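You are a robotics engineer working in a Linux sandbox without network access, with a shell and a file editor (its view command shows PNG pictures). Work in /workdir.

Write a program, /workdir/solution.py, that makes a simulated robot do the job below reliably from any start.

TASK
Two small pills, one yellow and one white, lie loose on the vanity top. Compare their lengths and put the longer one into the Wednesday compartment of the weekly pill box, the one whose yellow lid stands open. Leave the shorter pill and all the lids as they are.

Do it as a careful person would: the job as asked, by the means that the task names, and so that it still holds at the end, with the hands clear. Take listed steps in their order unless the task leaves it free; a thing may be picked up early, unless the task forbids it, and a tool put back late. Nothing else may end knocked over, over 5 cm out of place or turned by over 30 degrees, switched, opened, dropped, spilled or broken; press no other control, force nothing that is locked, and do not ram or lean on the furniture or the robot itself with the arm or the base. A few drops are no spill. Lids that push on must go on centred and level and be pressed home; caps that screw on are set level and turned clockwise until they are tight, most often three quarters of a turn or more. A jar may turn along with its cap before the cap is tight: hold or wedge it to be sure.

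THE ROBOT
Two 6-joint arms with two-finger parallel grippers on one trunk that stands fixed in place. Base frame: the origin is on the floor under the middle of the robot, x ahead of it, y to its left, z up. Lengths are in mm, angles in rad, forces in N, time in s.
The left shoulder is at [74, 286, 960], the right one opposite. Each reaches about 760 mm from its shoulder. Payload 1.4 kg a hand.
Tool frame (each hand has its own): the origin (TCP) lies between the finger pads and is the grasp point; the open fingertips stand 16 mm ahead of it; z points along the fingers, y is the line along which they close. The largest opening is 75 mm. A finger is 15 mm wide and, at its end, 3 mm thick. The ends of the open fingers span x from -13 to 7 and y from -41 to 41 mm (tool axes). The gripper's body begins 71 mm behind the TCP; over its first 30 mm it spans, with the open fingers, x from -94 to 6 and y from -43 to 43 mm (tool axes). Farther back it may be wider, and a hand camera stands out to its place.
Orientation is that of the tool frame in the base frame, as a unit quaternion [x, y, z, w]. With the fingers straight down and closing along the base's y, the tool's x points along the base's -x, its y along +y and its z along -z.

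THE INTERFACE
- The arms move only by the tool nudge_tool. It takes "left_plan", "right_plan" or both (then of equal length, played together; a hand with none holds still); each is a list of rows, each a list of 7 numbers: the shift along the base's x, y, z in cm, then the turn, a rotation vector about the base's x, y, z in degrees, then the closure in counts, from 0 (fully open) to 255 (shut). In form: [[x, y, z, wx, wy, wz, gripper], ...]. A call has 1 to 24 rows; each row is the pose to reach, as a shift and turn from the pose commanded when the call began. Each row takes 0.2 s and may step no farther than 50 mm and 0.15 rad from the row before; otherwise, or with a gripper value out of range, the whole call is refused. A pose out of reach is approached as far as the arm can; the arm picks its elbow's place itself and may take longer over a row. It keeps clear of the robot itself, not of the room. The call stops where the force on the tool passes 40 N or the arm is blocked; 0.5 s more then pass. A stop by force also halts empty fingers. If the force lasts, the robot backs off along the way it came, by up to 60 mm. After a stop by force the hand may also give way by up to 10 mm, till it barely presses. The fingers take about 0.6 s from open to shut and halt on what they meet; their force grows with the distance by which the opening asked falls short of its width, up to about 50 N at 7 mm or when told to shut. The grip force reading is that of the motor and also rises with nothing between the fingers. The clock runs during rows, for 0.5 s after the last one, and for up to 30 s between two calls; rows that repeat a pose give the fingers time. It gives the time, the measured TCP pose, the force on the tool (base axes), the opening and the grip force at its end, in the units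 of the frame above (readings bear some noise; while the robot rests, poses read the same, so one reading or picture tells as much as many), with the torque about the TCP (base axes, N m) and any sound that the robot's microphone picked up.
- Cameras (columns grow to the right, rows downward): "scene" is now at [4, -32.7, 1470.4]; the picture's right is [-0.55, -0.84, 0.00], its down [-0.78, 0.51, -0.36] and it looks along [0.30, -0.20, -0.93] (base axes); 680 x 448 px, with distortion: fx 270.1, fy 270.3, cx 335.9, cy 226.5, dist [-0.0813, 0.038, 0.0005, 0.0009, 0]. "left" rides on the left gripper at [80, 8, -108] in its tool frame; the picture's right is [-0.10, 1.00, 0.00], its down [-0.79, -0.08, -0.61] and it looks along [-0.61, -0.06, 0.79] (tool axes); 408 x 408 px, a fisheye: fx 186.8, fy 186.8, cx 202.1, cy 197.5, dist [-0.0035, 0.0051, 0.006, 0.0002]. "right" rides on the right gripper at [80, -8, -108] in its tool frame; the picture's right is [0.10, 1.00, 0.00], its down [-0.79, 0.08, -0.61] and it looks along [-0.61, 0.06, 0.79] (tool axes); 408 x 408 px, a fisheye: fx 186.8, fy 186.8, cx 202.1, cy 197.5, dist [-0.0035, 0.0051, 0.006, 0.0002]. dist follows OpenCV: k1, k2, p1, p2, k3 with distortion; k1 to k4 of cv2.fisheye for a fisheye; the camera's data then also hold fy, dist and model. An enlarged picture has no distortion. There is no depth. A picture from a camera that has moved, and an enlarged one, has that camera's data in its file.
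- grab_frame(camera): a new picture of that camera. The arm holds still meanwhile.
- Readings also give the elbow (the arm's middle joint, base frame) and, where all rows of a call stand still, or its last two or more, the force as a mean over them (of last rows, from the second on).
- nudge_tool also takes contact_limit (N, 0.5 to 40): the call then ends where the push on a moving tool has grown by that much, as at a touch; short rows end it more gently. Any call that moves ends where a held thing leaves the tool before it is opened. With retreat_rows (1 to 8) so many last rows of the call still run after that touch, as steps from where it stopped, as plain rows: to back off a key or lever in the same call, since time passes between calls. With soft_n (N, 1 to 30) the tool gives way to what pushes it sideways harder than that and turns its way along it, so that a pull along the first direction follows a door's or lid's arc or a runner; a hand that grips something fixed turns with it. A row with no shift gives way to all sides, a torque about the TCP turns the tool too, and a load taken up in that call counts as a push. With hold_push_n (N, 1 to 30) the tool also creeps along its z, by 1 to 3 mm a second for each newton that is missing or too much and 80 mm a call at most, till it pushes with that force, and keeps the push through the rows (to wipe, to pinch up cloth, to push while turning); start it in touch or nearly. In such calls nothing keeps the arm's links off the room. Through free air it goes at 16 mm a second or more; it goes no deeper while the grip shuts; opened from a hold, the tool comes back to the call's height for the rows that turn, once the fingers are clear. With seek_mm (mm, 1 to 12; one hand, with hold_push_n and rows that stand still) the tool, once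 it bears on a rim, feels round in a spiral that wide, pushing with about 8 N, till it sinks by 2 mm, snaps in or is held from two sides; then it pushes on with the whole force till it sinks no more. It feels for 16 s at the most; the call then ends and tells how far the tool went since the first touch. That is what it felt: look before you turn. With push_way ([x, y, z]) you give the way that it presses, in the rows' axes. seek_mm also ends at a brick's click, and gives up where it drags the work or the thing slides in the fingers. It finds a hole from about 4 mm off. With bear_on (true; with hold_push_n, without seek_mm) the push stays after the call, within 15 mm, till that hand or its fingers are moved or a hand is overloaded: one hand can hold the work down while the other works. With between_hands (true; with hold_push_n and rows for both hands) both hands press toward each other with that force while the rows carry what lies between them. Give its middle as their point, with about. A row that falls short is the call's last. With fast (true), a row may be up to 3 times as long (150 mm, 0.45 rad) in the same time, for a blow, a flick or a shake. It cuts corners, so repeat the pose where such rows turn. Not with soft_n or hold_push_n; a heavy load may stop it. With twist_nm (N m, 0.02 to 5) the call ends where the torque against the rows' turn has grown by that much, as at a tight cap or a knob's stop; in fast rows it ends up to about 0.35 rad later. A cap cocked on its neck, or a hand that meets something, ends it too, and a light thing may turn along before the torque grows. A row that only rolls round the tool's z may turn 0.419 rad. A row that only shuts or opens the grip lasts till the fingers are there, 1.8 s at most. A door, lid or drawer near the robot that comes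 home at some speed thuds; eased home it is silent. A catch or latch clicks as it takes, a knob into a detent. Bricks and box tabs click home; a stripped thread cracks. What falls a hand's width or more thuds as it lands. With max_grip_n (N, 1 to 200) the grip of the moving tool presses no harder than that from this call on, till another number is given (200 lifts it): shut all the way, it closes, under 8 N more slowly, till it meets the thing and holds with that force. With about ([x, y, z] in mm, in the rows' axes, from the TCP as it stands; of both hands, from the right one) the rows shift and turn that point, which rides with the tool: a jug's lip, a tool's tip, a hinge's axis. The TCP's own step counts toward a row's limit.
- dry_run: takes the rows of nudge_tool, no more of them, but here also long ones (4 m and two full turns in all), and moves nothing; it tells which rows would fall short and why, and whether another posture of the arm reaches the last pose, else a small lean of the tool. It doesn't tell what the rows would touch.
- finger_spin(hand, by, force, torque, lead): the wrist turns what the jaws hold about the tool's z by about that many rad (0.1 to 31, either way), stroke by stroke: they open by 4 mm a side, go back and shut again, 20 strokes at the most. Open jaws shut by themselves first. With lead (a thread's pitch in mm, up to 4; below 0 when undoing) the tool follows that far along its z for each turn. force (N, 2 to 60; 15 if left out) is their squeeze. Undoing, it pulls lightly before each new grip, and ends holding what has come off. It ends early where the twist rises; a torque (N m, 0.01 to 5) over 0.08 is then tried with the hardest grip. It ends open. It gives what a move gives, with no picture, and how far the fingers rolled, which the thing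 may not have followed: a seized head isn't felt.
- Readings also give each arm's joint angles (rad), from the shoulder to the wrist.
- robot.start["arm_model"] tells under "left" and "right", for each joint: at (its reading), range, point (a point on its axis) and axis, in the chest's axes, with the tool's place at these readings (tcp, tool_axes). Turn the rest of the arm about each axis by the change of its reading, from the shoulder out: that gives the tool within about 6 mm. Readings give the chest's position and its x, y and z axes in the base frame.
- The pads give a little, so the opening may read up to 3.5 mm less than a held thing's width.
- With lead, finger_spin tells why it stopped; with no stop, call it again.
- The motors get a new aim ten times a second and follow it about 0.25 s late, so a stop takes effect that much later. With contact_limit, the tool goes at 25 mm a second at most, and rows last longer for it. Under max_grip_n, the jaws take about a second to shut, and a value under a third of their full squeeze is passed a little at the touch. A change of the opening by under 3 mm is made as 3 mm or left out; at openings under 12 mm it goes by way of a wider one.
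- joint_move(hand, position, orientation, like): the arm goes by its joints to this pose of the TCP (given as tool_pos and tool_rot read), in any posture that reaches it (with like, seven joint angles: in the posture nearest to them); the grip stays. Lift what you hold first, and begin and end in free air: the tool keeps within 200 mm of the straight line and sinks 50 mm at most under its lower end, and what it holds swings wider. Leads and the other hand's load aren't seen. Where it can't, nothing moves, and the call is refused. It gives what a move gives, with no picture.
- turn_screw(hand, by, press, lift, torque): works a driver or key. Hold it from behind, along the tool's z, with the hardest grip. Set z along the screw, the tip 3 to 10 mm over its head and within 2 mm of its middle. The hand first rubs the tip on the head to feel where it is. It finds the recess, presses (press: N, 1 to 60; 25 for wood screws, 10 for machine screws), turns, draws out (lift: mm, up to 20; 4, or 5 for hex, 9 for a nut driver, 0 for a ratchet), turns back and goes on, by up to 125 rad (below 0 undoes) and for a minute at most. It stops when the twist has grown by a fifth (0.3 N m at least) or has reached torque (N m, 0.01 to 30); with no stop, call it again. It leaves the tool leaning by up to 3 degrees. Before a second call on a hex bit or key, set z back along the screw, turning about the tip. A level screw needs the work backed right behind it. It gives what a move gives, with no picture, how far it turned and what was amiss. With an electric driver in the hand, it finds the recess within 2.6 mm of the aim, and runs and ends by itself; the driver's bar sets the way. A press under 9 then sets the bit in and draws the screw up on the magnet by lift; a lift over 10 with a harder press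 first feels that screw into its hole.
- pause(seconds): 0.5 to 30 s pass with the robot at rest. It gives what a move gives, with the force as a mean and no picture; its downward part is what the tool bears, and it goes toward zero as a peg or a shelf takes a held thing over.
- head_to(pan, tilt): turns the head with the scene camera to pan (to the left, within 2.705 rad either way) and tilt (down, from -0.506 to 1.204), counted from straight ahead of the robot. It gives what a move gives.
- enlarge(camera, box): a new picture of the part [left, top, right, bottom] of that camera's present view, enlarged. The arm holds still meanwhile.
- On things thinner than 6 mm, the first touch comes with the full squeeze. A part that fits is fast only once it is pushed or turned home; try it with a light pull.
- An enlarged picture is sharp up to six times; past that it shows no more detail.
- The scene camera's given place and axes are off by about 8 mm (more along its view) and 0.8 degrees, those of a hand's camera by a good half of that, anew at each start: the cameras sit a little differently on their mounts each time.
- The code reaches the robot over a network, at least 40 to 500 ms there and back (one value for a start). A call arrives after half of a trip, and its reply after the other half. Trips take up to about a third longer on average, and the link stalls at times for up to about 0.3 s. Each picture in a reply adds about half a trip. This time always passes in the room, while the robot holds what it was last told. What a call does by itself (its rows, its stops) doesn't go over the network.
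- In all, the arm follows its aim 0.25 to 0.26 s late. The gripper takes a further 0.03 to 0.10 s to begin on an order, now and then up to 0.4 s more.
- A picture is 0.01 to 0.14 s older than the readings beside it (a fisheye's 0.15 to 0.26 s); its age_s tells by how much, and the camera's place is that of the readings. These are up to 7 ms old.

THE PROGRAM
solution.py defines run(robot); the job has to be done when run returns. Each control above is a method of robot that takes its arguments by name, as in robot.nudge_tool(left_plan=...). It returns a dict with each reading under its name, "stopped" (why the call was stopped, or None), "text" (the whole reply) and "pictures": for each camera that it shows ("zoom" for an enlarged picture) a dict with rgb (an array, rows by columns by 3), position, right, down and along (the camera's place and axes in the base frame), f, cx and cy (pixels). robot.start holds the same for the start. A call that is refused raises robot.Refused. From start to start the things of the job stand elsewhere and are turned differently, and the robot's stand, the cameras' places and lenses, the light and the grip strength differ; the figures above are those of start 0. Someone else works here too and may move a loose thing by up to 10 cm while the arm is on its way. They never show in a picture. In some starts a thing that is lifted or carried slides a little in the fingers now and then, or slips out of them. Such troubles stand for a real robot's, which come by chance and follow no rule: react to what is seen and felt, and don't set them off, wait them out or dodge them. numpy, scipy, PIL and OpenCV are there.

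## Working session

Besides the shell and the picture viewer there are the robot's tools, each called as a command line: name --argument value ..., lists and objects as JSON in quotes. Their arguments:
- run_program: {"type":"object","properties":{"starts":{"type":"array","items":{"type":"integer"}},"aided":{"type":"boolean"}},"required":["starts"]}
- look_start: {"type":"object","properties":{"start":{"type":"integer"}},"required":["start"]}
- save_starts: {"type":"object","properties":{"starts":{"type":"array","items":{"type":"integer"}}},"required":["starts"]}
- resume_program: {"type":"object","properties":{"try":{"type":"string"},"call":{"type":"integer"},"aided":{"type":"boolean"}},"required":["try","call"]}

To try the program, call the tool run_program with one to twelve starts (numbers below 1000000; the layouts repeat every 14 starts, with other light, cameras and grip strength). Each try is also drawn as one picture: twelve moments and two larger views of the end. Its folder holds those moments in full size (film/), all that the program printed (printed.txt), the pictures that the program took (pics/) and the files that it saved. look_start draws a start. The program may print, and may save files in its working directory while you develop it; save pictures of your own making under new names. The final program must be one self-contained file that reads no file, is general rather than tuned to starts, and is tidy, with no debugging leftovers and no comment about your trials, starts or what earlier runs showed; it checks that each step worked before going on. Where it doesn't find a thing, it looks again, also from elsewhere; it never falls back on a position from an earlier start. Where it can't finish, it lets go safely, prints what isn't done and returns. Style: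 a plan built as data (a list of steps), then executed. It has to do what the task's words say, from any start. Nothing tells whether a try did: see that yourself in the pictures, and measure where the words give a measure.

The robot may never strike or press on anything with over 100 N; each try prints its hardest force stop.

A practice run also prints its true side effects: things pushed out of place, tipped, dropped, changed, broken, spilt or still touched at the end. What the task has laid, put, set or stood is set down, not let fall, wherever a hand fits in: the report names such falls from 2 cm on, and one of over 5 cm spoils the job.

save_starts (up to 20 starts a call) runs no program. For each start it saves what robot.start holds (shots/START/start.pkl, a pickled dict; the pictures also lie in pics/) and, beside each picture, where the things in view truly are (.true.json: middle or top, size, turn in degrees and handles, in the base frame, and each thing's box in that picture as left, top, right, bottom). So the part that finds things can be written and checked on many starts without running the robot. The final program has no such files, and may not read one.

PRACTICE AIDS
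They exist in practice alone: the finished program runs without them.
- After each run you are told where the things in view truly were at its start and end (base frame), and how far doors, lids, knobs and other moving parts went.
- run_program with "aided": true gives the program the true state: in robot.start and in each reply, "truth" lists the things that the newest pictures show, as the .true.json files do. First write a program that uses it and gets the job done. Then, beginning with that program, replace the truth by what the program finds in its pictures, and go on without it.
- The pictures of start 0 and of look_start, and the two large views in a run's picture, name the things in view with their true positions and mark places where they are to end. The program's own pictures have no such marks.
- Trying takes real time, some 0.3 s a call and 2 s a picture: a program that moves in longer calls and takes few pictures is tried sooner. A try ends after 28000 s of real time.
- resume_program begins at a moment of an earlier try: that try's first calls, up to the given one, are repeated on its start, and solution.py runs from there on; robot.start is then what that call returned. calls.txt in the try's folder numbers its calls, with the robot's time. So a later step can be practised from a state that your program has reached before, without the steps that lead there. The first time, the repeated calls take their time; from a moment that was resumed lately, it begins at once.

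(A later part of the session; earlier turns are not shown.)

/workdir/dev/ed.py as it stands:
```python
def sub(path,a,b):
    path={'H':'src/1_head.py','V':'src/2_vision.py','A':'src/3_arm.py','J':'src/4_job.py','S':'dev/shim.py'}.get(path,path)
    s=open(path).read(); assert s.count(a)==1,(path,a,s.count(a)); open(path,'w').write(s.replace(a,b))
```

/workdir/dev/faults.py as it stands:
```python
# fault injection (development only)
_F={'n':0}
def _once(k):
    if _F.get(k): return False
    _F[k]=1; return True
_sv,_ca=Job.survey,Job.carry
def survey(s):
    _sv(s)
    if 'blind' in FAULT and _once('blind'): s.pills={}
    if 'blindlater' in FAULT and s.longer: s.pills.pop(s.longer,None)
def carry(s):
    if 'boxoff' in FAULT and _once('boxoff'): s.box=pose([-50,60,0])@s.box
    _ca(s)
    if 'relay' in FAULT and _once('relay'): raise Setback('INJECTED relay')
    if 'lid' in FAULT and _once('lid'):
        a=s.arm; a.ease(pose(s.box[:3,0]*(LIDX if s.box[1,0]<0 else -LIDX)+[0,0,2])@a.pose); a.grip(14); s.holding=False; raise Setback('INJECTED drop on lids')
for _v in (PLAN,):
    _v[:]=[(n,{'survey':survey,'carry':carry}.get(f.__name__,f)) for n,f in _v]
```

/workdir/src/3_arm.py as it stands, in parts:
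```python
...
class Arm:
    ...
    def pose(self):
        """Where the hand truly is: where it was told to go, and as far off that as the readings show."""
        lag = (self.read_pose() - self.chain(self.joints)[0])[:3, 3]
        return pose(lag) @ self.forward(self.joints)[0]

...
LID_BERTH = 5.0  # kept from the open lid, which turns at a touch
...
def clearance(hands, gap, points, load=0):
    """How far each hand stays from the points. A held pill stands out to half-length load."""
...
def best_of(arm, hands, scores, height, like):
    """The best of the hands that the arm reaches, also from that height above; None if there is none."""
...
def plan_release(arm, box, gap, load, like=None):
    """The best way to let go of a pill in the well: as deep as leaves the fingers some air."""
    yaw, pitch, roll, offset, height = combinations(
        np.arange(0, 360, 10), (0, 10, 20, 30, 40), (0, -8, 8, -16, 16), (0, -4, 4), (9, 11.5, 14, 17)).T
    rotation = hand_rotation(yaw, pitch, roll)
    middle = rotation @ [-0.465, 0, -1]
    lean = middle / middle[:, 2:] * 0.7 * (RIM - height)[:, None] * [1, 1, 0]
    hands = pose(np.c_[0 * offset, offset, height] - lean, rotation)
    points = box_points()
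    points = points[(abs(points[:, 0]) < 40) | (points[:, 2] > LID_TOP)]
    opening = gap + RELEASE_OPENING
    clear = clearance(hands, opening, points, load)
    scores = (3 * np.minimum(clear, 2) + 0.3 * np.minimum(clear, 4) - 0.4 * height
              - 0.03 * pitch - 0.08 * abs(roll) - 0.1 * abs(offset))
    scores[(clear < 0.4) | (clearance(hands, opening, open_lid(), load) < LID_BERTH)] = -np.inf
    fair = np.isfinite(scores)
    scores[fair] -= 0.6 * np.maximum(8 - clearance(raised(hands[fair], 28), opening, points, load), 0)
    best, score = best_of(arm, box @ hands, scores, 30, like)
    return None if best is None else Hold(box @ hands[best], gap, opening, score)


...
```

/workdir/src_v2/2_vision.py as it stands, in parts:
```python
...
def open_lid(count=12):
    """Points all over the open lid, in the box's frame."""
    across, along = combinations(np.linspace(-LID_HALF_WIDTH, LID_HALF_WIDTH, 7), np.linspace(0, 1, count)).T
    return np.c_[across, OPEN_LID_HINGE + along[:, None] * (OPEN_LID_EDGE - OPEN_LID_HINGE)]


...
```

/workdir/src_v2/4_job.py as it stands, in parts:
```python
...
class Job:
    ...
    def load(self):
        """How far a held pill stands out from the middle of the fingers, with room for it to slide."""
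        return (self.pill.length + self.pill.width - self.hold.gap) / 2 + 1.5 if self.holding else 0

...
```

```bash
cd /workdir && sed -n 860,1170p solution.py; cat dev/t_lid.py; cat dev/build.sh
```

```text
            self.holding = False
            raise Setback("the pill is not between the fingers")

    # -- looking and moving

    def head_view(self, point, half_angle):
        """An enlarged picture of the head camera around a point."""
        half = half_angle * self.head.focal * np.array([1, 0.66])
        middle = np.clip(self.head.project(np.array([point]))[0], half, self.head.rgb.shape[1::-1] - half)
        box = np.r_[middle - half, middle + half].astype(int).tolist()
        return View.of(self.robot.enlarge(camera="scene", box=box)["pictures"]["zoom"]).moved(self.head_error)

    def spot_box(self, top):
        """Bring the box's place up to date from a top view. Returns whether it is seen."""
        found = find_box(top, self.box)
        if found:
            self.box = found[0]
        return bool(found)

    def glance_at_box(self):
        """See with the head camera whether the box has been moved. Returns whether it is seen."""
        middle = self.box[:3, 3]
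        view = self.head_view(middle, 0.35)
        return self.spot_box(TopView([view], middle[:2] - 230, middle[:2] + 230, COUNTER + LID_MIDDLE))

    def look(self):
        """Learn from the hand's camera where the hand and the box are. Returns the view, and if it has the box."""
        view, true = self.arm.look(self.chart)
        self.arm.learn(true)
        return view, self.spot_box(TopView.below(view, COUNTER + LID_MIDDLE))

    def pills_in(self, top, views):
        """The pills in sight, the clearest first. Once they are measured, only things of their size count."""
        found = find_pills(top, views[0], self.box)
        if not self.measured:
            return found
        pairs = [(pill, self.measured[pill.colour]) for pill in found + find_on_lids(views, self.box)]
        return [replace(known, middle=pill.middle, heading=pill.heading) for pill, known in pairs
                if 0.76 < pill.length / known.length < 1.3 and 0.7 < pill.width / known.width < 1.3]

    def spot_pills(self, view):
        """Bring the pills' places up to date from a hand's view. Returns the colours seen."""
        found, seen = self.pills_in(TopView.below(view, COUNTER + PILL_MIDDLE), [view]), set()
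        for colour in {pill.colour for pill in found}:
            alike = [pill for pill in found if pill.colour == colour]
            known = self.pills.get(colour, alike[0])
            nearest = min(alike, key=lambda pill: norm(pill.middle - known.middle))
            if norm(nearest.middle - known.middle) < 130:
                self.pills[colour] = nearest
                seen.add(colour)
        return seen

    def travel(self, goal, within=np.inf):
        """Take the hand to the goal, around whatever is in the way, and let it settle there."""
        arm = self.arm
        if norm((goal - arm.pose)[:2, 3]) > 8 or norm(turn_between(arm.pose, goal)) > 0.2:
            for waypoint in plan_route(arm, goal, arm.gap + 2, self.obstacles(), self.load):
                way = arm.miss(waypoint)
                if way > 4:
                    arm.move(waypoint, 12 if self.holding else 20)
                    self.check_hold()
                if way > 60 and arm.pose[2, 3] < COUNTER + 70:
                    with suppress(Setback):
                        arm.learn(arm.look(self.chart)[1])
        if goal[2, 3] < arm.pose[2, 3] - 30:
            arm.move(arm.above(goal, 20))
        arm.ease(goal, within)
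        self.check_hold()

    def take_up(self, arm):
        """Go on with this arm; the other one gets out of the way."""
        if self.arm not in (None, arm):
            self.park()
        self.arm = arm

    def look_down_on(self, point):
        """Look at a place from above, with the hand at work if it gets there."""
        for arm in sorted(self.arms, key=lambda arm: norm(arm.pose[:3, 3] - point)):
            vantage = plan_vantage(arm, point, self.obstacles())
            if vantage is not None:
                self.take_up(arm)
                self.travel(vantage)
                view, box_seen = self.look()
                self.spot_pills(view)
                self.in_well = bool(self.longer) and box_seen and shows_in_well(view, self.box, self.longer)
                return

    # -- steps

    def lay_down(self):
        """Lay a pill that is still held on a free spot that both hands reach, else where it came from."""
        if self.holding:
            self.arm.grip(0)
            self.holding = self.feels_pill()
        if not self.holding:
            return
        self.glance_at_box()
        arm, obstacles = self.arm, self.obstacles()
        spots = BETWEEN_HANDS + combinations(range(-60, 61, 20), range(-140, 141, 20), [0])
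        free = [spot for spot in spots
                if self.chart.bareness(spot, 40, 40) > 0.95 and norm((obstacles - spot)[:, :2]).min() > 45]
        if free:
            spot = min(free, key=lambda spot: norm(spot - BETWEEN_HANDS))
            self.hold = plan_pinch(arm, replace(self.pill, middle=spot), obstacles, self.hold.pose) or self.hold
        arm.ease(arm.above(arm.pose, max(COUNTER + LID_TOP + 12 - arm.pose[2, 3], 0)))
        self.travel(raised(self.hold.pose, 20))
        with suppress(Setback):
            self.look()
        arm.ease(self.hold.pose, 2)
        arm.grip(arm.gap + 8)
        self.holding = False

    def park(self):
        """Take the hands up and out to the sides."""
        for arm in self.arms:
            place = pose(PARKING[arm.name], hand_rotation(180, 0, 0))
            if arm.pose[2, 3] < COUNTER + 90:
                arm.move(arm.above(arm.pose, COUNTER + 90 - arm.pose[2, 3]), 10)
            if arm.miss(place) > 20:
                arm.move(place, 25)

    def survey(self):
        """Chart the counter with the head camera; the known pitch of the lids sets the scale."""
        self.robot.head_to(pan=next(self.pans), tilt=HEAD_TILT)
        self.head, self.head_error = View.of(self.robot.grab_frame(camera="scene")["pictures"]["scene"]), np.eye(4)
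        views = [self.head_view(tile, 0.24) for tile in TILES]
        found = find_box(TopView(views, CHART_LOW, CHART_HIGH, COUNTER + LID_MIDDLE))
        if not found:
            raise Setback("the pill box is not in sight")
        self.box, scale = found
        self.head_error = pose((views[0].eye - self.box[:3, 3] - [0, 0, LID_MIDDLE]) * (1 / scale - 1))
        views = [view.moved(self.head_error) for view in views]
        self.chart = Chart(views)
        self.clutter = find_clutter(self.chart.top, views[0], self.box)
        pills = self.pills_in(TopView(views, CHART_LOW, CHART_HIGH, COUNTER + PILL_MIDDLE), views)
        self.pills = {pill.colour: pill for pill in reversed(pills)}

    def search(self):
        """Where the head leaves a doubt, look from above: at the pills, around the box, then all over."""
        places = [] if self.longer else [pill.middle for pill in self.pills.values()]
        for place in [*places, *from_frame(self.box, AROUND_BOX), *ALL_OVER]:
            if self.in_well or self.longer in self.pills or self.lead() > 3:
                return
            self.look_down_on(place)

    def compare(self):
        if self.longer is None:
            if self.lead() < 1:
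                raise Setback("the two pills are not both to be seen and told apart")
            self.measured = dict(self.pills)
            self.longer = max(self.pills.values(), key=lambda pill: pill.length).colour
            print(", ".join(f"the {pill.colour} pill is {pill.length:.0f} mm long" for pill in self.pills.values()))
        if self.longer not in self.pills:
            raise Setback(f"the {self.longer} pill is nowhere to be seen")

    def choose_hand(self):
        """The hand that does best at both the pill and the well; failing that, one that can pass the pill over."""
        pinches = [plan_pinch(arm, self.pill, self.obstacles()) for arm in self.arms]
        releases = [plan_release(arm, self.box, gap=pinch.gap - 1.5 if pinch else 6, load=8)
                    for arm, pinch in zip(self.arms, pinches)]
        if not any(pinches) or not any(releases):
            raise Setback("neither hand can take the pill to the well")
        scores = [pinch.score + (release.score if release else -100) if pinch else -np.inf
                  for pinch, release in zip(pinches, releases)]
        self.take_up(self.arms[np.argmax(scores)])
        self.hold = pinches[np.argmax(scores)]

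    def gauge_hand(self):
        """Measure the fingertips in the hand's camera, with bare counter behind them."""
        arm, spots = self.arm, combinations(range(380, 521, 35), range(-320, 321, 40), [COUNTER])
        hands = pose(spots + [-60, 0, 100], hand_rotation(180, 0, 0))
        costs = (arm.strain(hands) + norm(spots - self.pill.middle) / 500
                 - [10 * self.chart.bareness(spot, 45, 110) for spot in spots])
        for _ in range(4):
            if arm.tip is None and np.isfinite(costs).any():
                self.travel(hands[costs.argmin()])
                arm.find_own_tips()
                costs[norm(spots - spots[costs.argmin()]) < 70] = np.inf
        if arm.tip is None:
            raise Setback("the hand's camera does not make out the fingertips")

    def close_in(self):
        """Bring the open fingers down over the pill, looking at every stage."""
        arm, unseen = self.arm, 0
        for height, tolerance in ((85, 15), (32, 4), (14, 1.6)):
            for tries in range(8):
                self.travel(arm.above(self.hold.pose, height), 0.7 * tolerance)
                if abs(arm.opening - self.hold.opening) > 1.5:
                    arm.grip(self.hold.opening)
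                unseen = 0 if self.longer in self.spot_pills(self.look()[0]) else unseen + 1
                if unseen > 3:
                    raise Setback("the pill is no longer where it was")
                self.hold = plan_pinch(arm, self.pill, self.obstacles(), self.hold.pose)
                if self.hold is None:
                    raise Setback("the fingers have no room at the pill")
                settled = arm.miss(arm.above(self.hold.pose, height)) < tolerance * (1 + tries / 8)
                if settled and (height > 50 or not unseen):
                    break
            else:
                raise Setback("the hand does not settle over the pill")

    def pinch(self):
        """Rest the fingertips on the counter on either side of the pill, close them gently and lift."""
        arm, hold = self.arm, self.hold
        for _ in range(5):
            arm.ease(raised(hold.pose, -2.5))
            self.look()
            along, across, _ = into_frame(hold.pose, arm.pose[None, :3, 3])[0]
            if abs(along) < 2.5 and abs(across) < 2 and arm.pose[2, 3] < hold.pose[2, 3] + 2:
                break
            arm.ease(raised(hold.pose, 12), 1.2)
        else:
            raise Setback("the fingertips do not get down beside the pill")
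        arm.grip(0)
        if not hold.gap - 4 < arm.gap < hold.gap + 2:
            arm.grip(hold.opening)
            raise Setback("the fingers have not closed on the pill as they should")
        self.holding = True
        arm.ease(raised(hold.pose, 15))
        self.check_hold()

    def carry(self):
        """Bring the pill to rest just over the well."""
        arm, self.release = self.arm, None
        self.glance_at_box()
        for height, tolerance in ((LID_TOP + 15, 4), (LID_TOP + 7, 1.6)):
            for tries in range(8):
                before = self.release
                self.release = plan_release(arm, self.box, arm.gap, self.load, before and before.pose)
                if self.release is None:
                    raise Setback(f"the {arm.name} hand does not get into the well")
                over = arm.above(self.release.pose, COUNTER + height - self.release.pose[2, 3])
                if before and arm.miss(over) < tolerance * (1 + tries / 8):
                    break
                self.travel(over, 0.7 * tolerance)
                if not (self.look()[1] or self.glance_at_box()):
                    raise Setback("the pill box is no longer where it was")
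            else:
                raise Setback("the hand does not settle over the well")

    def put_in(self):
        """Lower the pill into the well, part the fingers a little and draw them out."""
        arm, inside = self.arm, np.linalg.inv(self.box) @ self.release.pose
        for _ in range(3):
            arm.ease(self.box @ inside)
            self.check_hold()
            self.look()
            if arm.miss(self.box @ inside) > 6:
                raise Setback("the fingertips have missed the well")
            if arm.miss(self.box @ inside) < 2:
                break
        held = arm.gap
        for extra in (0, 3):
            if arm.gap < held + 2.5:
                arm.grip(self.release.opening + extra)
        self.holding = False
        arm.ease(raised(self.box @ inside, 22))
        arm.move(arm.above(self.box @ inside, 75), 10)

    def inspect(self):
        self.look_down_on(self.box[:3, 3])
        if not self.in_well:
            raise Setback("the pill is not to be seen in the well")


HANDS_CLEAR = [
    ("lay down what is held", Job.lay_down),
    ("take the hands away", Job.park),
]
PLAN = HANDS_CLEAR + [
    ("look over the counter", Job.survey),
    ("find the pills", Job.search),
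    ("pick out the longer pill", Job.compare),
    ("choose a hand", Job.choose_hand),
    ("find the fingertips", Job.gauge_hand),
    ("reach for the pill", Job.close_in),
    ("pick it up", Job.pinch),
    ("carry it to the Wednesday well", Job.carry),
    ("put it in", Job.put_in),
    ("see that it is there", Job.inspect),
]


def execute(job, plan, until=lambda: False):
    """Take the steps in their order. Returns whether that went without a setback."""
    for name, step in plan:
        if until():
            break
        try:
            step(job)
        except (Setback, job.robot.Refused) as trouble:
            print(f"could not {name}: {trouble}")
            return False
    return True


def run(robot):
    job = Job(robot)
    for _ in range(ROUNDS):
        if execute(job, PLAN, until=lambda: job.in_well):
            break
    if not any(execute(job, HANDS_CLEAR) for _ in range(3)):
        print("not done: the hands are not clear")
    if job.in_well:
        print(f"done: the {job.longer} pill is in the Wednesday well")
    else:
        print("not done: the longer pill has not been seen in the Wednesday well")
import sys,pickle; sys.path.insert(0,'dev')
exec(''.join(open(f'src/{f}.py').read() for f in ('1_head','2_vision','3_arm')))
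np.set_printoptions(linewidth=200,suppress=True,precision=1)
class Rb: pass
W={0:(461,-40,-46),1:(438,-4,33),2:(441,-31,0),3:(536,-164,-99),4:(450,-106,78),5:(490,-5,1),6:(473,-1,73),7:(600,-31,115),8:(485,-89,-98),9:(499,6,176),10:(412,-50,179),11:(498,-131,105),12:(445,46,-92),13:(511,56,-97)}
ypr=lambda T: Rotation.from_matrix(T[:3,:3]@np.diag([1,-1,-1])).as_euler('ZYX',degrees=True)
for s,(x,y,a) in W.items():
    rb=Rb(); rb.start=pickle.load(open(f'shots/{s}/start.pkl','rb')); box=flat_pose(x,y,np.radians(a))
    for h in ('right','left'):
        arm=Arm(rb,h); r=plan_release(arm,box,6.4,9)
        if r is None: print(s,h,None); continue
        rel=np.linalg.inv(box)@r.pose; lid=from_frame(box,open_lid(30))
        print(s,h,rel[:3,3],ypr(rel),'score %.1f'%r.score,'lid clear',np.array([clearance(arm.above(r.pose,k)[None],r.opening,lid,9)[0] for k in (0,15,23,50)]))
#!/bin/bash
cd /workdir; cat src/1_head.py src/2_vision.py src/3_arm.py src/4_job.py > solution.py
if [ -n "$1" ] && [ "$1" != final ]; then echo "FAULT='$1'.split(','); LIDX=${2:-26}" >> solution.py; cat dev/faults.py >> solution.py; fi
[ "$1" = final ] || cat dev/shim.py >> solution.py
python -m py_compile solution.py && wc -l solution.py
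```

```bash
cd /workdir && rm -r src && cp -r src_v2 src && python3 dev/t_lid.py; cat dev/ed.py; ls runs | tail -30
```

```text
0 right [ 0.  -1.5 14. ] [-90.  10.   0.] score 0.5 lid clear [ 6.2 11.1 12.9 22.8]
0 left [ 0.5  1.6 17. ] [90.  0. -8.] score -0.8 lid clear [ 9.4  9.4 11.7 21.5]
1 right [ 0.   3.4 11.5] [90.  0.  0.] score 0.8 lid clear [ 7.6  7.6  9.1 18.9]
1 left [ 0.   1.5 14. ] [90. 10. -0.] score 0.5 lid clear [ 7.7 10.3 11.7 21.9]
2 right [ 0.  -1.5 14. ] [-90.  10.   0.] score 0.5 lid clear [ 6.2 11.1 12.9 22.8]
2 left [ 0.   1.5 14. ] [90. 10. -0.] score -0.3 lid clear [ 7.7 10.3 11.7 21.9]
3 right [ 0.  -1.5 14. ] [-90.  10.   0.] score 0.5 lid clear [ 6.2 11.1 12.9 22.8]
3 left [ 0.8  1.  17. ] [-80.  40.  16.] score -10.0 lid clear [ 8.3 12.9 16.  29.4]
4 right [ 0.   3.4 11.5] [90.  0.  0.] score 1.0 lid clear [ 7.6  7.6  9.1 18.9]
4 left [-0.  -0.3 17. ] [90. 30.  0.] score -1.3 lid clear [ 8.4 13.  17.  30.4]
5 right [ 0.  -0.5 14. ] [-90.  20.   0.] score -0.6 lid clear [10.9 10.6 12.9 22.5]
5 left [ 0.   0.5 14. ] [90. 20.  0.] score -0.6 lid clear [ 8.1 11.4 14.1 24.5]
6 right [-0.   0.5 14. ] [90. 20.  0.] score -0.6 lid clear [ 8.1 11.4 14.1 24.5]
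6 left [-0.   1.5 14. ] [90. 10.  0.] score -0.3 lid clear [ 7.7 10.3 11.7 22. ]
7 right [ 0.  -0.3 17. ] [90. 30. -0.] score -1.9 lid clear [ 8.4 13.  17.  29.7]
7 left [-0.3  3.1 17. ] [  0.  30. -16.] score -4.7 lid clear [ 2.   5.6  6.9 12.4]
8 right [ 0.  -1.5 14. ] [-90.  10.   0.] score 0.5 lid clear [ 6.2 11.1 12.9 22.8]
8 left [ 0.   0.3 17. ] [-90.  30.   0.] score -1.3 lid clear [11.1 12.  15.  24.8]
9 right [-0.   0.5 14. ] [90. 20.  0.] score -0.8 lid clear [ 8.1 11.4 14.1 24.5]
9 left [ 0.  -0.5 14. ] [-90.  20.   0.] score -1.1 lid clear [10.9 10.6 12.9 22.5]
10 right [ 0.   3.4 11.5] [90.  0.  0.] score 1.1 lid clear [ 7.6  7.6  9.1 18.9]
10 left [ 0.  -1.5 14. ] [-90.  10.   0.] score 0.3 lid clear [ 6.2 11.1 12.9 22.8]
11 right [ 0.   1.5 14. ] [90. 10. -0.] score 0.5 lid clear [ 7.7 10.3 11.7 21.9]
11 left [-0.3 -0.9 17. ] [  0.  30. -16.] score -2.5 lid clear [ 5.5  8.4  9.8 15.2]
12 right [ 0.  -0.5 14. ] [-90.  20.   0.] score -0.6 lid clear [10.9 10.6 12.9 22.5]
12 left [ 0.  -1.5 14. ] [-90.  10.   0.] score 0.5 lid clear [ 6.2 11.1 12.9 22.8]
13 right [-0.3  0.  17. ] [-0. 30. -0.] score -1.5 lid clear [ 9.6 11.8 11.8 20. ]
13 left [-0.  -1.5 14. ] [-90.  10.   0.] score -0.6 lid clear [ 6.2 11.1 12.9 22.7]
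def sub(path,a,b):
    path={'H':'src/1_head.py','V':'src/2_vision.py','A':'src/3_arm.py','J':'src/4_job.py','S':'dev/shim.py'}.get(path,path)
    s=open(path).read(); assert s.count(a)==1,(path,a,s.count(a)); open(path,'w').write(s.replace(a,b))
025_start57
026_start53
026_start56
026_start57
027_start1401
027_start2802
027_start4203
027_start5604
027_start7005
027_start8406
027_start9807
028_start11208
028_start12609
028_start14010
028_start15411
028_start16812
028_start18213
028_start19614
029_start109991
029_start187779
029_start220002
029_start298883
029_start310007
029_start331114
029_start421113
029_start532229
029_start643331
029_start754447
029_start865553
029_start976661
```

```bash
cd /workdir && cat > dev/t_lid2.py <<'EOF'
import sys,pickle,json,glob; sys.path.insert(0,'dev')
src=''.join(open(f'src_v2/{f}.py').read() for f in ('1_head','2_vision','3_arm'))
old={}; exec(src,old)
new={}; exec(src.replace("    best, score = best_of(arm, box @ hands, scores, 30, like)","    scores[fair] -= 1.5 * np.maximum(6 - clearance(hands[fair], opening, open_lid(), load), 0)\n    best, score = best_of(arm, box @ hands, scores, 30, like)"),new)
import numpy as np
from scipy.spatial.transform import Rotation
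np.set_printoptions(linewidth=200,suppress=True,precision=1)
class Rb: pass
ypr=lambda T: Rotation.from_matrix(T[:3,:3]@np.diag([1,-1,-1])).as_euler('ZYX',degrees=True)
rb=Rb(); rb.start=pickle.load(open('shots/7/start.pkl','rb'))
for dx,dy in ((0,0),(-10,0),(10,0),(18,0),(0,12),(0,-12),(12,-12),(12,12),(25,0)):
    box=old['flat_pose'](600+dx,-31+dy,np.radians(115))
    for h in ('right','left'):
        line=f'{dx:4d}{dy:4d} {h:5s}'
        for m in (old,new):
            arm=m['Arm'](rb,h); r=m['plan_release'](arm,box,6.4,9)
            if r is None: line+=' | None'; continue
            rel=np.linalg.inv(box)@r.pose; lid=m['from_frame'](box,m['open_lid'](30))
            line+=f" | {rel[:3,3]} {ypr(rel)} s{r.score:.1f} lid {m['clearance'](r.pose[None],r.opening,lid,9)[0]:.1f}"
        print(line)
EOF
python3 dev/t_lid2.py; for f in shots/7/pics/*scene*.true.json; do python3 -c "
import json,sys
d=json.load(open('$f'))
for t in (d if isinstance(d,list) else d.get('things',d)):
    s=json.dumps(t)
    if 'pill' in s or 'caps' in s or 'tabl' in s: print(s[:260])
"; done; for r in runs/027_start9807 runs/029_start421113 runs/029_start976661; do echo $r; cat $r/printed.txt | cut -c1-200 | head -8; grep -c left_plan $r/calls.txt; grep -c right_plan $r/calls.txt; done
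```

```text
   0   0 right | [ 0.  -0.3 17. ] [90. 30. -0.] s-1.9 lid 8.4 | [ 0.  -0.3 17. ] [90. 30. -0.] s-1.9 lid 8.4
   0   0 left  | [-0.3  3.1 17. ] [  0.  30. -16.] s-4.7 lid 2.0 | [-0.4 -0.8 17. ] [-10.  30. -16.] s-9.3 lid 8.2
 -10   0 right | [ 0.  -0.3 17. ] [90. 30. -0.] s-1.3 lid 8.4 | [ 0.  -0.3 17. ] [90. 30. -0.] s-1.3 lid 8.4
 -10   0 left  | [-0.3 -0.9 17. ] [  0.  30. -16.] s-2.6 lid 5.5 | [-0.3 -4.9 17. ] [  0.  30. -16.] s-3.1 lid 8.9
  10   0 right | [ 0.6  3.4 14. ] [80. 30. -8.] s-4.9 lid 1.2 | [ 0.8 -4.6 17. ] [ 70.  30. -16.] s-6.9 lid 5.7
  10   0 left  | None | None
  18   0 right | [ 0.8 -0.6 17. ] [ 70.  30. -16.] s-5.4 lid 2.5 | [ 0.8 -4.6 17. ] [ 70.  30. -16.] s-9.1 lid 5.7
  18   0 left  | None | None
   0  12 right | [ 0.   3.5 14. ] [90. 30. -0.] s-3.0 lid 3.6 | [ 0.4 -0.4 17. ] [80. 30. -8.] s-3.9 lid 6.0
   0  12 left  | [-0.3 -0.9 17. ] [  0.  30. -16.] s-2.8 lid 5.5 | [-0.3 -4.9 17. ] [  0.  30. -16.] s-3.5 lid 8.9
   0 -12 right | [ 0.  -0.3 17. ] [90. 30. -0.] s-1.3 lid 8.4 | [ 0.  -0.3 17. ] [90. 30. -0.] s-1.3 lid 8.4
   0 -12 left  | None | None
  12 -12 right | [ 0.   3.5 14. ] [90. 30. -0.] s-3.0 lid 3.6 | [-0.4 -0.4 17. ] [100.  30.   8.] s-4.3 lid 6.0
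  12 -12 left  | None | None
  12  12 right | [ 0.8 -0.6 17. ] [ 70.  30. -16.] s-5.2 lid 2.5 | [ 0.8 -4.6 17. ] [ 70.  30. -16.] s-8.3 lid 5.7
  12  12 left  | None | None
  25   0 right | [ 0.  -4.9 17. ] [90. 40.  0.] s-5.4 lid 0.9 | [ 0.  -4.9 17. ] [90. 40.  0.] s-13.1 lid 0.9
  25   0 left  | None | None
{"name": "pill box", "centre": [589.0, -7.0, 811.0], "size": [184.0, 42.0, 22.0], "yaw": 115.0, "tilt": 0, "foot_top_z": [800.0, 822.0], "box": [398, 237, 458, 255]}
runs/027_start9807
the white pill is 8 mm long, the yellow pill is 16 mm long
done: the yellow pill is in the Wednesday well
0
0
runs/029_start421113
the white pill is 8 mm long, the yellow pill is 16 mm long
done: the yellow pill is in the Wednesday well
0
0
runs/029_start976661
the white pill is 8 mm long, the yellow pill is 16 mm long
could not see that it is there: the pill is not to be seen in the well
done: the yellow pill is in the Wednesday well
0
0
```

```bash
cd /workdir && for r in runs/027_start9807 runs/029_start421113 runs/029_start976661; do echo $r; ls $r; tail -n 12 $r/calls.txt | cut -c1-160; grep -c 'left' $r/calls.txt; grep -c right $r/calls.txt; done; python3 - <<'EOF'
import json,glob
for f in glob.glob('/workdir/shots/7/pics/*.true.json'):
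    d=json.load(open(f))
    print(f)
    for t in (d if isinstance(d,list) else d.get('things',d)):
        print('  ',json.dumps(t)[:170])
EOF
```

```text
runs/027_start9807
calls.txt
film.png
printed.txt
solution.py
75 189.0 s enlarge
76 190.8 s nudge_tool
77 194.9 s nudge_tool
78 196.7 s nudge_tool
79 197.9 s nudge_tool
80 203.3 s nudge_tool
81 204.1 s nudge_tool
82 207.2 s nudge_tool
83 207.3 s enlarge
84 214.5 s nudge_tool
85 219.9 s nudge_tool
86 220.9 s nudge_tool
0
0
runs/029_start421113
calls.txt
film.png
printed.txt
solution.py
50 139.0 s nudge_tool
51 139.3 s enlarge
52 141.6 s nudge_tool
53 146.1 s nudge_tool
54 148.2 s nudge_tool
55 149.4 s nudge_tool
56 155.2 s nudge_tool
57 158.6 s nudge_tool
58 159.0 s enlarge
59 166.6 s nudge_tool
60 172.2 s nudge_tool
61 173.3 s nudge_tool
0
0
runs/029_start976661
calls.txt
film.png
printed.txt
solution.py
83 186.3 s enlarge
84 186.4 s enlarge
85 197.0 s nudge_tool
86 202.5 s nudge_tool
87 207.8 s nudge_tool
88 210.8 s nudge_tool
89 215.4 s nudge_tool
90 215.4 s enlarge
91 218.4 s nudge_tool
92 223.8 s nudge_tool
93 229.1 s nudge_tool
94 231.5 s nudge_tool
0
0
/workdir/shots/7/pics/000_scene.true.json
   {"name": "Wednesday well", "top": [600.0, -31.0, 802.0], "size": [18.0, 32.0], "yaw": 115.0}
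   {"name": "Wednesday lid", "centre": [570.0, -45.0, 842.0], "handles": [[561.0, -49.0, 862.0]], "moves": "turns", "axis": [0.42, -0.91, 0.0], "pivot": [581.0, -40.0, 823.0
   {"name": "Sunday lid", "centre": [557.0, 64.0, 824.0], "handles": [[577.0, 73.0, 823.0]], "moves": "turns", "axis": [0.42, -0.91, 0.0], "pivot": [537.0, 55.0, 823.0], "no
   {"name": "Saturday lid", "centre": [568.0, 40.0, 824.0], "handles": [[588.0, 49.0, 823.0]], "moves": "turns", "axis": [0.42, -0.91, 0.0], "pivot": [548.0, 31.0, 823.0], "
   {"name": "Friday lid", "centre": [579.0, 17.0, 824.0], "handles": [[599.0, 26.0, 823.0]], "moves": "turns", "axis": [0.42, -0.91, 0.0], "pivot": [559.0, 7.0, 823.0], "now
   {"name": "Thursday lid", "centre": [590.0, -7.0, 824.0], "handles": [[610.0, 2.0, 823.0]], "moves": "turns", "axis": [0.42, -0.91, 0.0], "pivot": [570.0, -16.0, 823.0], "
   {"name": "pill box", "centre": [589.0, -7.0, 811.0], "size": [184.0, 42.0, 22.0], "yaw": 115.0, "tilt": 0, "foot_top_z": [800.0, 822.0], "box": [398, 237, 458, 255]}
   {"name": "Tuesday lid", "centre": [612.0, -54.0, 824.0], "handles": [[632.0, -45.0, 823.0]], "moves": "turns", "axis": [0.42, -0.91, 0.0], "pivot": [592.0, -64.0, 823.0],
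   {"name": "Monday lid", "centre": [623.0, -78.0, 824.0], "handles": [[643.0, -69.0, 823.0]], "moves": "turns", "axis": [0.42, -0.91, 0.0], "pivot": [603.0, -87.0, 823.0], 
   {"name": "sponge", "centre": [698.0, 108.0, 816.0], "corners": [[740.0, 75.0, 803.0], [712.0, 160.0, 803.0], [655.0, 141.0, 803.0], [684.0, 56.0, 829.0]], "top_z": 832.0,
   {"name": "grooming drawer", "centre": [579.0, 245.0, 650.0], "handles": [[344.0, 218.0, 687.0]], "moves": "slides", "axis": [-0.99, -0.11, 0.0], "now": 0.0, "shut_open": 
/workdir/shots/7/pics/000_right.true.json
   {"name": "Wednesday well", "top": [600.0, -31.0, 802.0], "size": [18.0, 32.0], "yaw": 115.0}
   {"name": "Wednesday lid", "centre": [570.0, -45.0, 842.0], "handles": [[561.0, -49.0, 862.0]], "moves": "turns", "axis": [0.42, -0.91, 0.0], "pivot": [581.0, -40.0, 823.0
   {"name": "Sunday lid", "centre": [557.0, 64.0, 824.0], "handles": [[577.0, 73.0, 823.0]], "moves": "turns", "axis": [0.42, -0.91, 0.0], "pivot": [537.0, 55.0, 823.0], "no
   {"name": "Saturday lid", "centre": [568.0, 40.0, 824.0], "handles": [[588.0, 49.0, 823.0]], "moves": "turns", "axis": [0.42, -0.91, 0.0], "pivot": [548.0, 31.0, 823.0], "
   {"name": "Friday lid", "centre": [579.0, 17.0, 824.0], "handles": [[599.0, 26.0, 823.0]], "moves": "turns", "axis": [0.42, -0.91, 0.0], "pivot": [559.0, 7.0, 823.0], "now
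   {"name": "Thursday lid", "centre": [590.0, -7.0, 824.0], "handles": [[610.0, 2.0, 823.0]], "moves": "turns", "axis": [0.42, -0.91, 0.0], "pivot": [570.0, -16.0, 823.0], "
   {"name": "pill box", "centre": [589.0, -7.0, 811.0], "size": [184.0, 42.0, 22.0], "yaw": 115.0, "tilt": 0, "foot_top_z": [800.0, 822.0], "box": [170, 233, 241, 258]}
   {"name": "Tuesday lid", "centre": [612.0, -54.0, 824.0], "handles": [[632.0, -45.0, 823.0]], "moves": "turns", "axis": [0.42, -0.91, 0.0], "pivot": [592.0, -64.0, 823.0],
   {"name": "Monday lid", "centre": [623.0, -78.0, 824.0], "handles": [[643.0, -69.0, 823.0]], "moves": "turns", "axis": [0.42, -0.91, 0.0], "pivot": [603.0, -87.0, 823.0], 
   {"name": "sponge", "centre": [698.0, 108.0, 816.0], "corners": [[740.0, 75.0, 803.0], [712.0, 160.0, 803.0], [655.0, 141.0, 803.0], [684.0, 56.0, 829.0]], "top_z": 832.0,
   {"name": "grooming drawer", "centre": [579.0, 245.0, 650.0], "handles": [[344.0, 218.0, 687.0]], "moves": "slides", "axis": [-0.99, -0.11, 0.0], "now": 0.0, "shut_open": 
/workdir/shots/7/pics/000_left.true.json
   {"name": "Wednesday well", "top": [600.0, -31.0, 802.0], "size": [18.0, 32.0], "yaw": 115.0}
   {"name": "Wednesday lid", "centre": [570.0, -45.0, 842.0], "handles": [[561.0, -49.0, 862.0]], "moves": "turns", "axis": [0.42, -0.91, 0.0], "pivot": [581.0, -40.0, 823.0
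   {"name": "Sunday lid", "centre": [557.0, 64.0, 824.0], "handles": [[577.0, 73.0, 823.0]], "moves": "turns", "axis": [0.42, -0.91, 0.0], "pivot": [537.0, 55.0, 823.0], "no
   {"name": "Saturday lid", "centre": [568.0, 40.0, 824.0], "handles": [[588.0, 49.0, 823.0]], "moves": "turns", "axis": [0.42, -0.91, 0.0], "pivot": [548.0, 31.0, 823.0], "
   {"name": "Friday lid", "centre": [579.0, 17.0, 824.0], "handles": [[599.0, 26.0, 823.0]], "moves": "turns", "axis": [0.42, -0.91, 0.0], "pivot": [559.0, 7.0, 823.0], "now
   {"name": "Thursday lid", "centre": [590.0, -7.0, 824.0], "handles": [[610.0, 2.0, 823.0]], "moves": "turns", "axis": [0.42, -0.91, 0.0], "pivot": [570.0, -16.0, 823.0], "
   {"name": "pill box", "centre": [589.0, -7.0, 811.0], "size": [184.0, 42.0, 22.0], "yaw": 115.0, "tilt": 0, "foot_top_z": [800.0, 822.0]}
   {"name": "Tuesday lid", "centre": [612.0, -54.0, 824.0], "handles": [[632.0, -45.0, 823.0]], "moves": "turns", "axis": [0.42, -0.91, 0.0], "pivot": [592.0, -64.0, 823.0],
   {"name": "Monday lid", "centre": [623.0, -78.0, 824.0], "handles": [[643.0, -69.0, 823.0]], "moves": "turns", "axis": [0.42, -0.91, 0.0], "pivot": [603.0, -87.0, 823.0], 
   {"name": "sponge", "centre": [698.0, 108.0, 816.0], "corners": [[740.0, 75.0, 803.0], [712.0, 160.0, 803.0], [655.0, 141.0, 803.0], [684.0, 56.0, 829.0]], "top_z": 832.0,
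   {"name": "grooming drawer", "centre": [579.0, 245.0, 650.0], "handles": [[344.0, 218.0, 687.0]], "moves": "slides", "axis": [-0.99, -0.11, 0.0], "now": 0.0, "shut_open": 
```

View /workdir/runs/029_start421113/film.png

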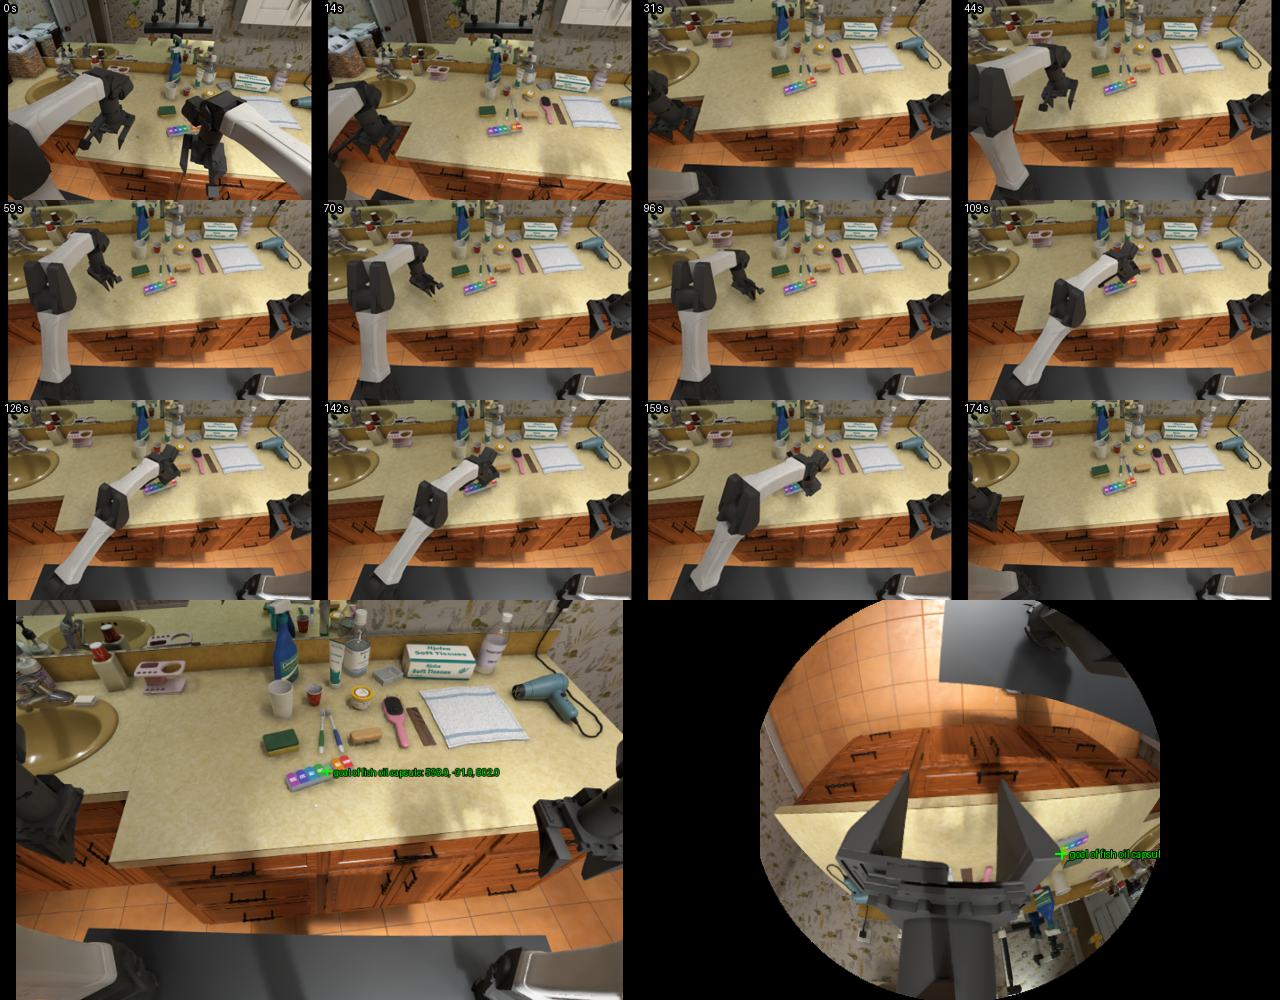

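```bash
cd /workdir && python3 - <<'EOF'
import sys; sys.path.insert(0,'dev')
from ed import sub
sub('A',"RELEASE_OPENING = 4.0  # how far the fingers part to let go\n","RELEASE_OPENING = 4.0  # how far the fingers part to let go\nLID_BERTH = 6.0  # kept from the open lid where the arm's reach allows\n")
sub('A',"    best, score = best_of(arm, box @ hands, scores, 30, like)","    scores[fair] -= 1.5 * np.maximum(LID_BERTH - clearance(hands[fair], opening, open_lid(), load), 0)\n    best, score = best_of(arm, box @ hands, scores, 30, like)")
EOF
dev/build.sh; cat dev/log.sh
```

```text
1228 solution.py
#!/bin/bash
# brief trace of a run
for s in "$@"; do d=$(ls -d /workdir/runs/*_start$s | tail -1); echo "--- $d"; grep -v "^==\|^       \[" $d/dev.txt | sed 's/look true//; s/  */ /g' | cut -c1-150; done
```

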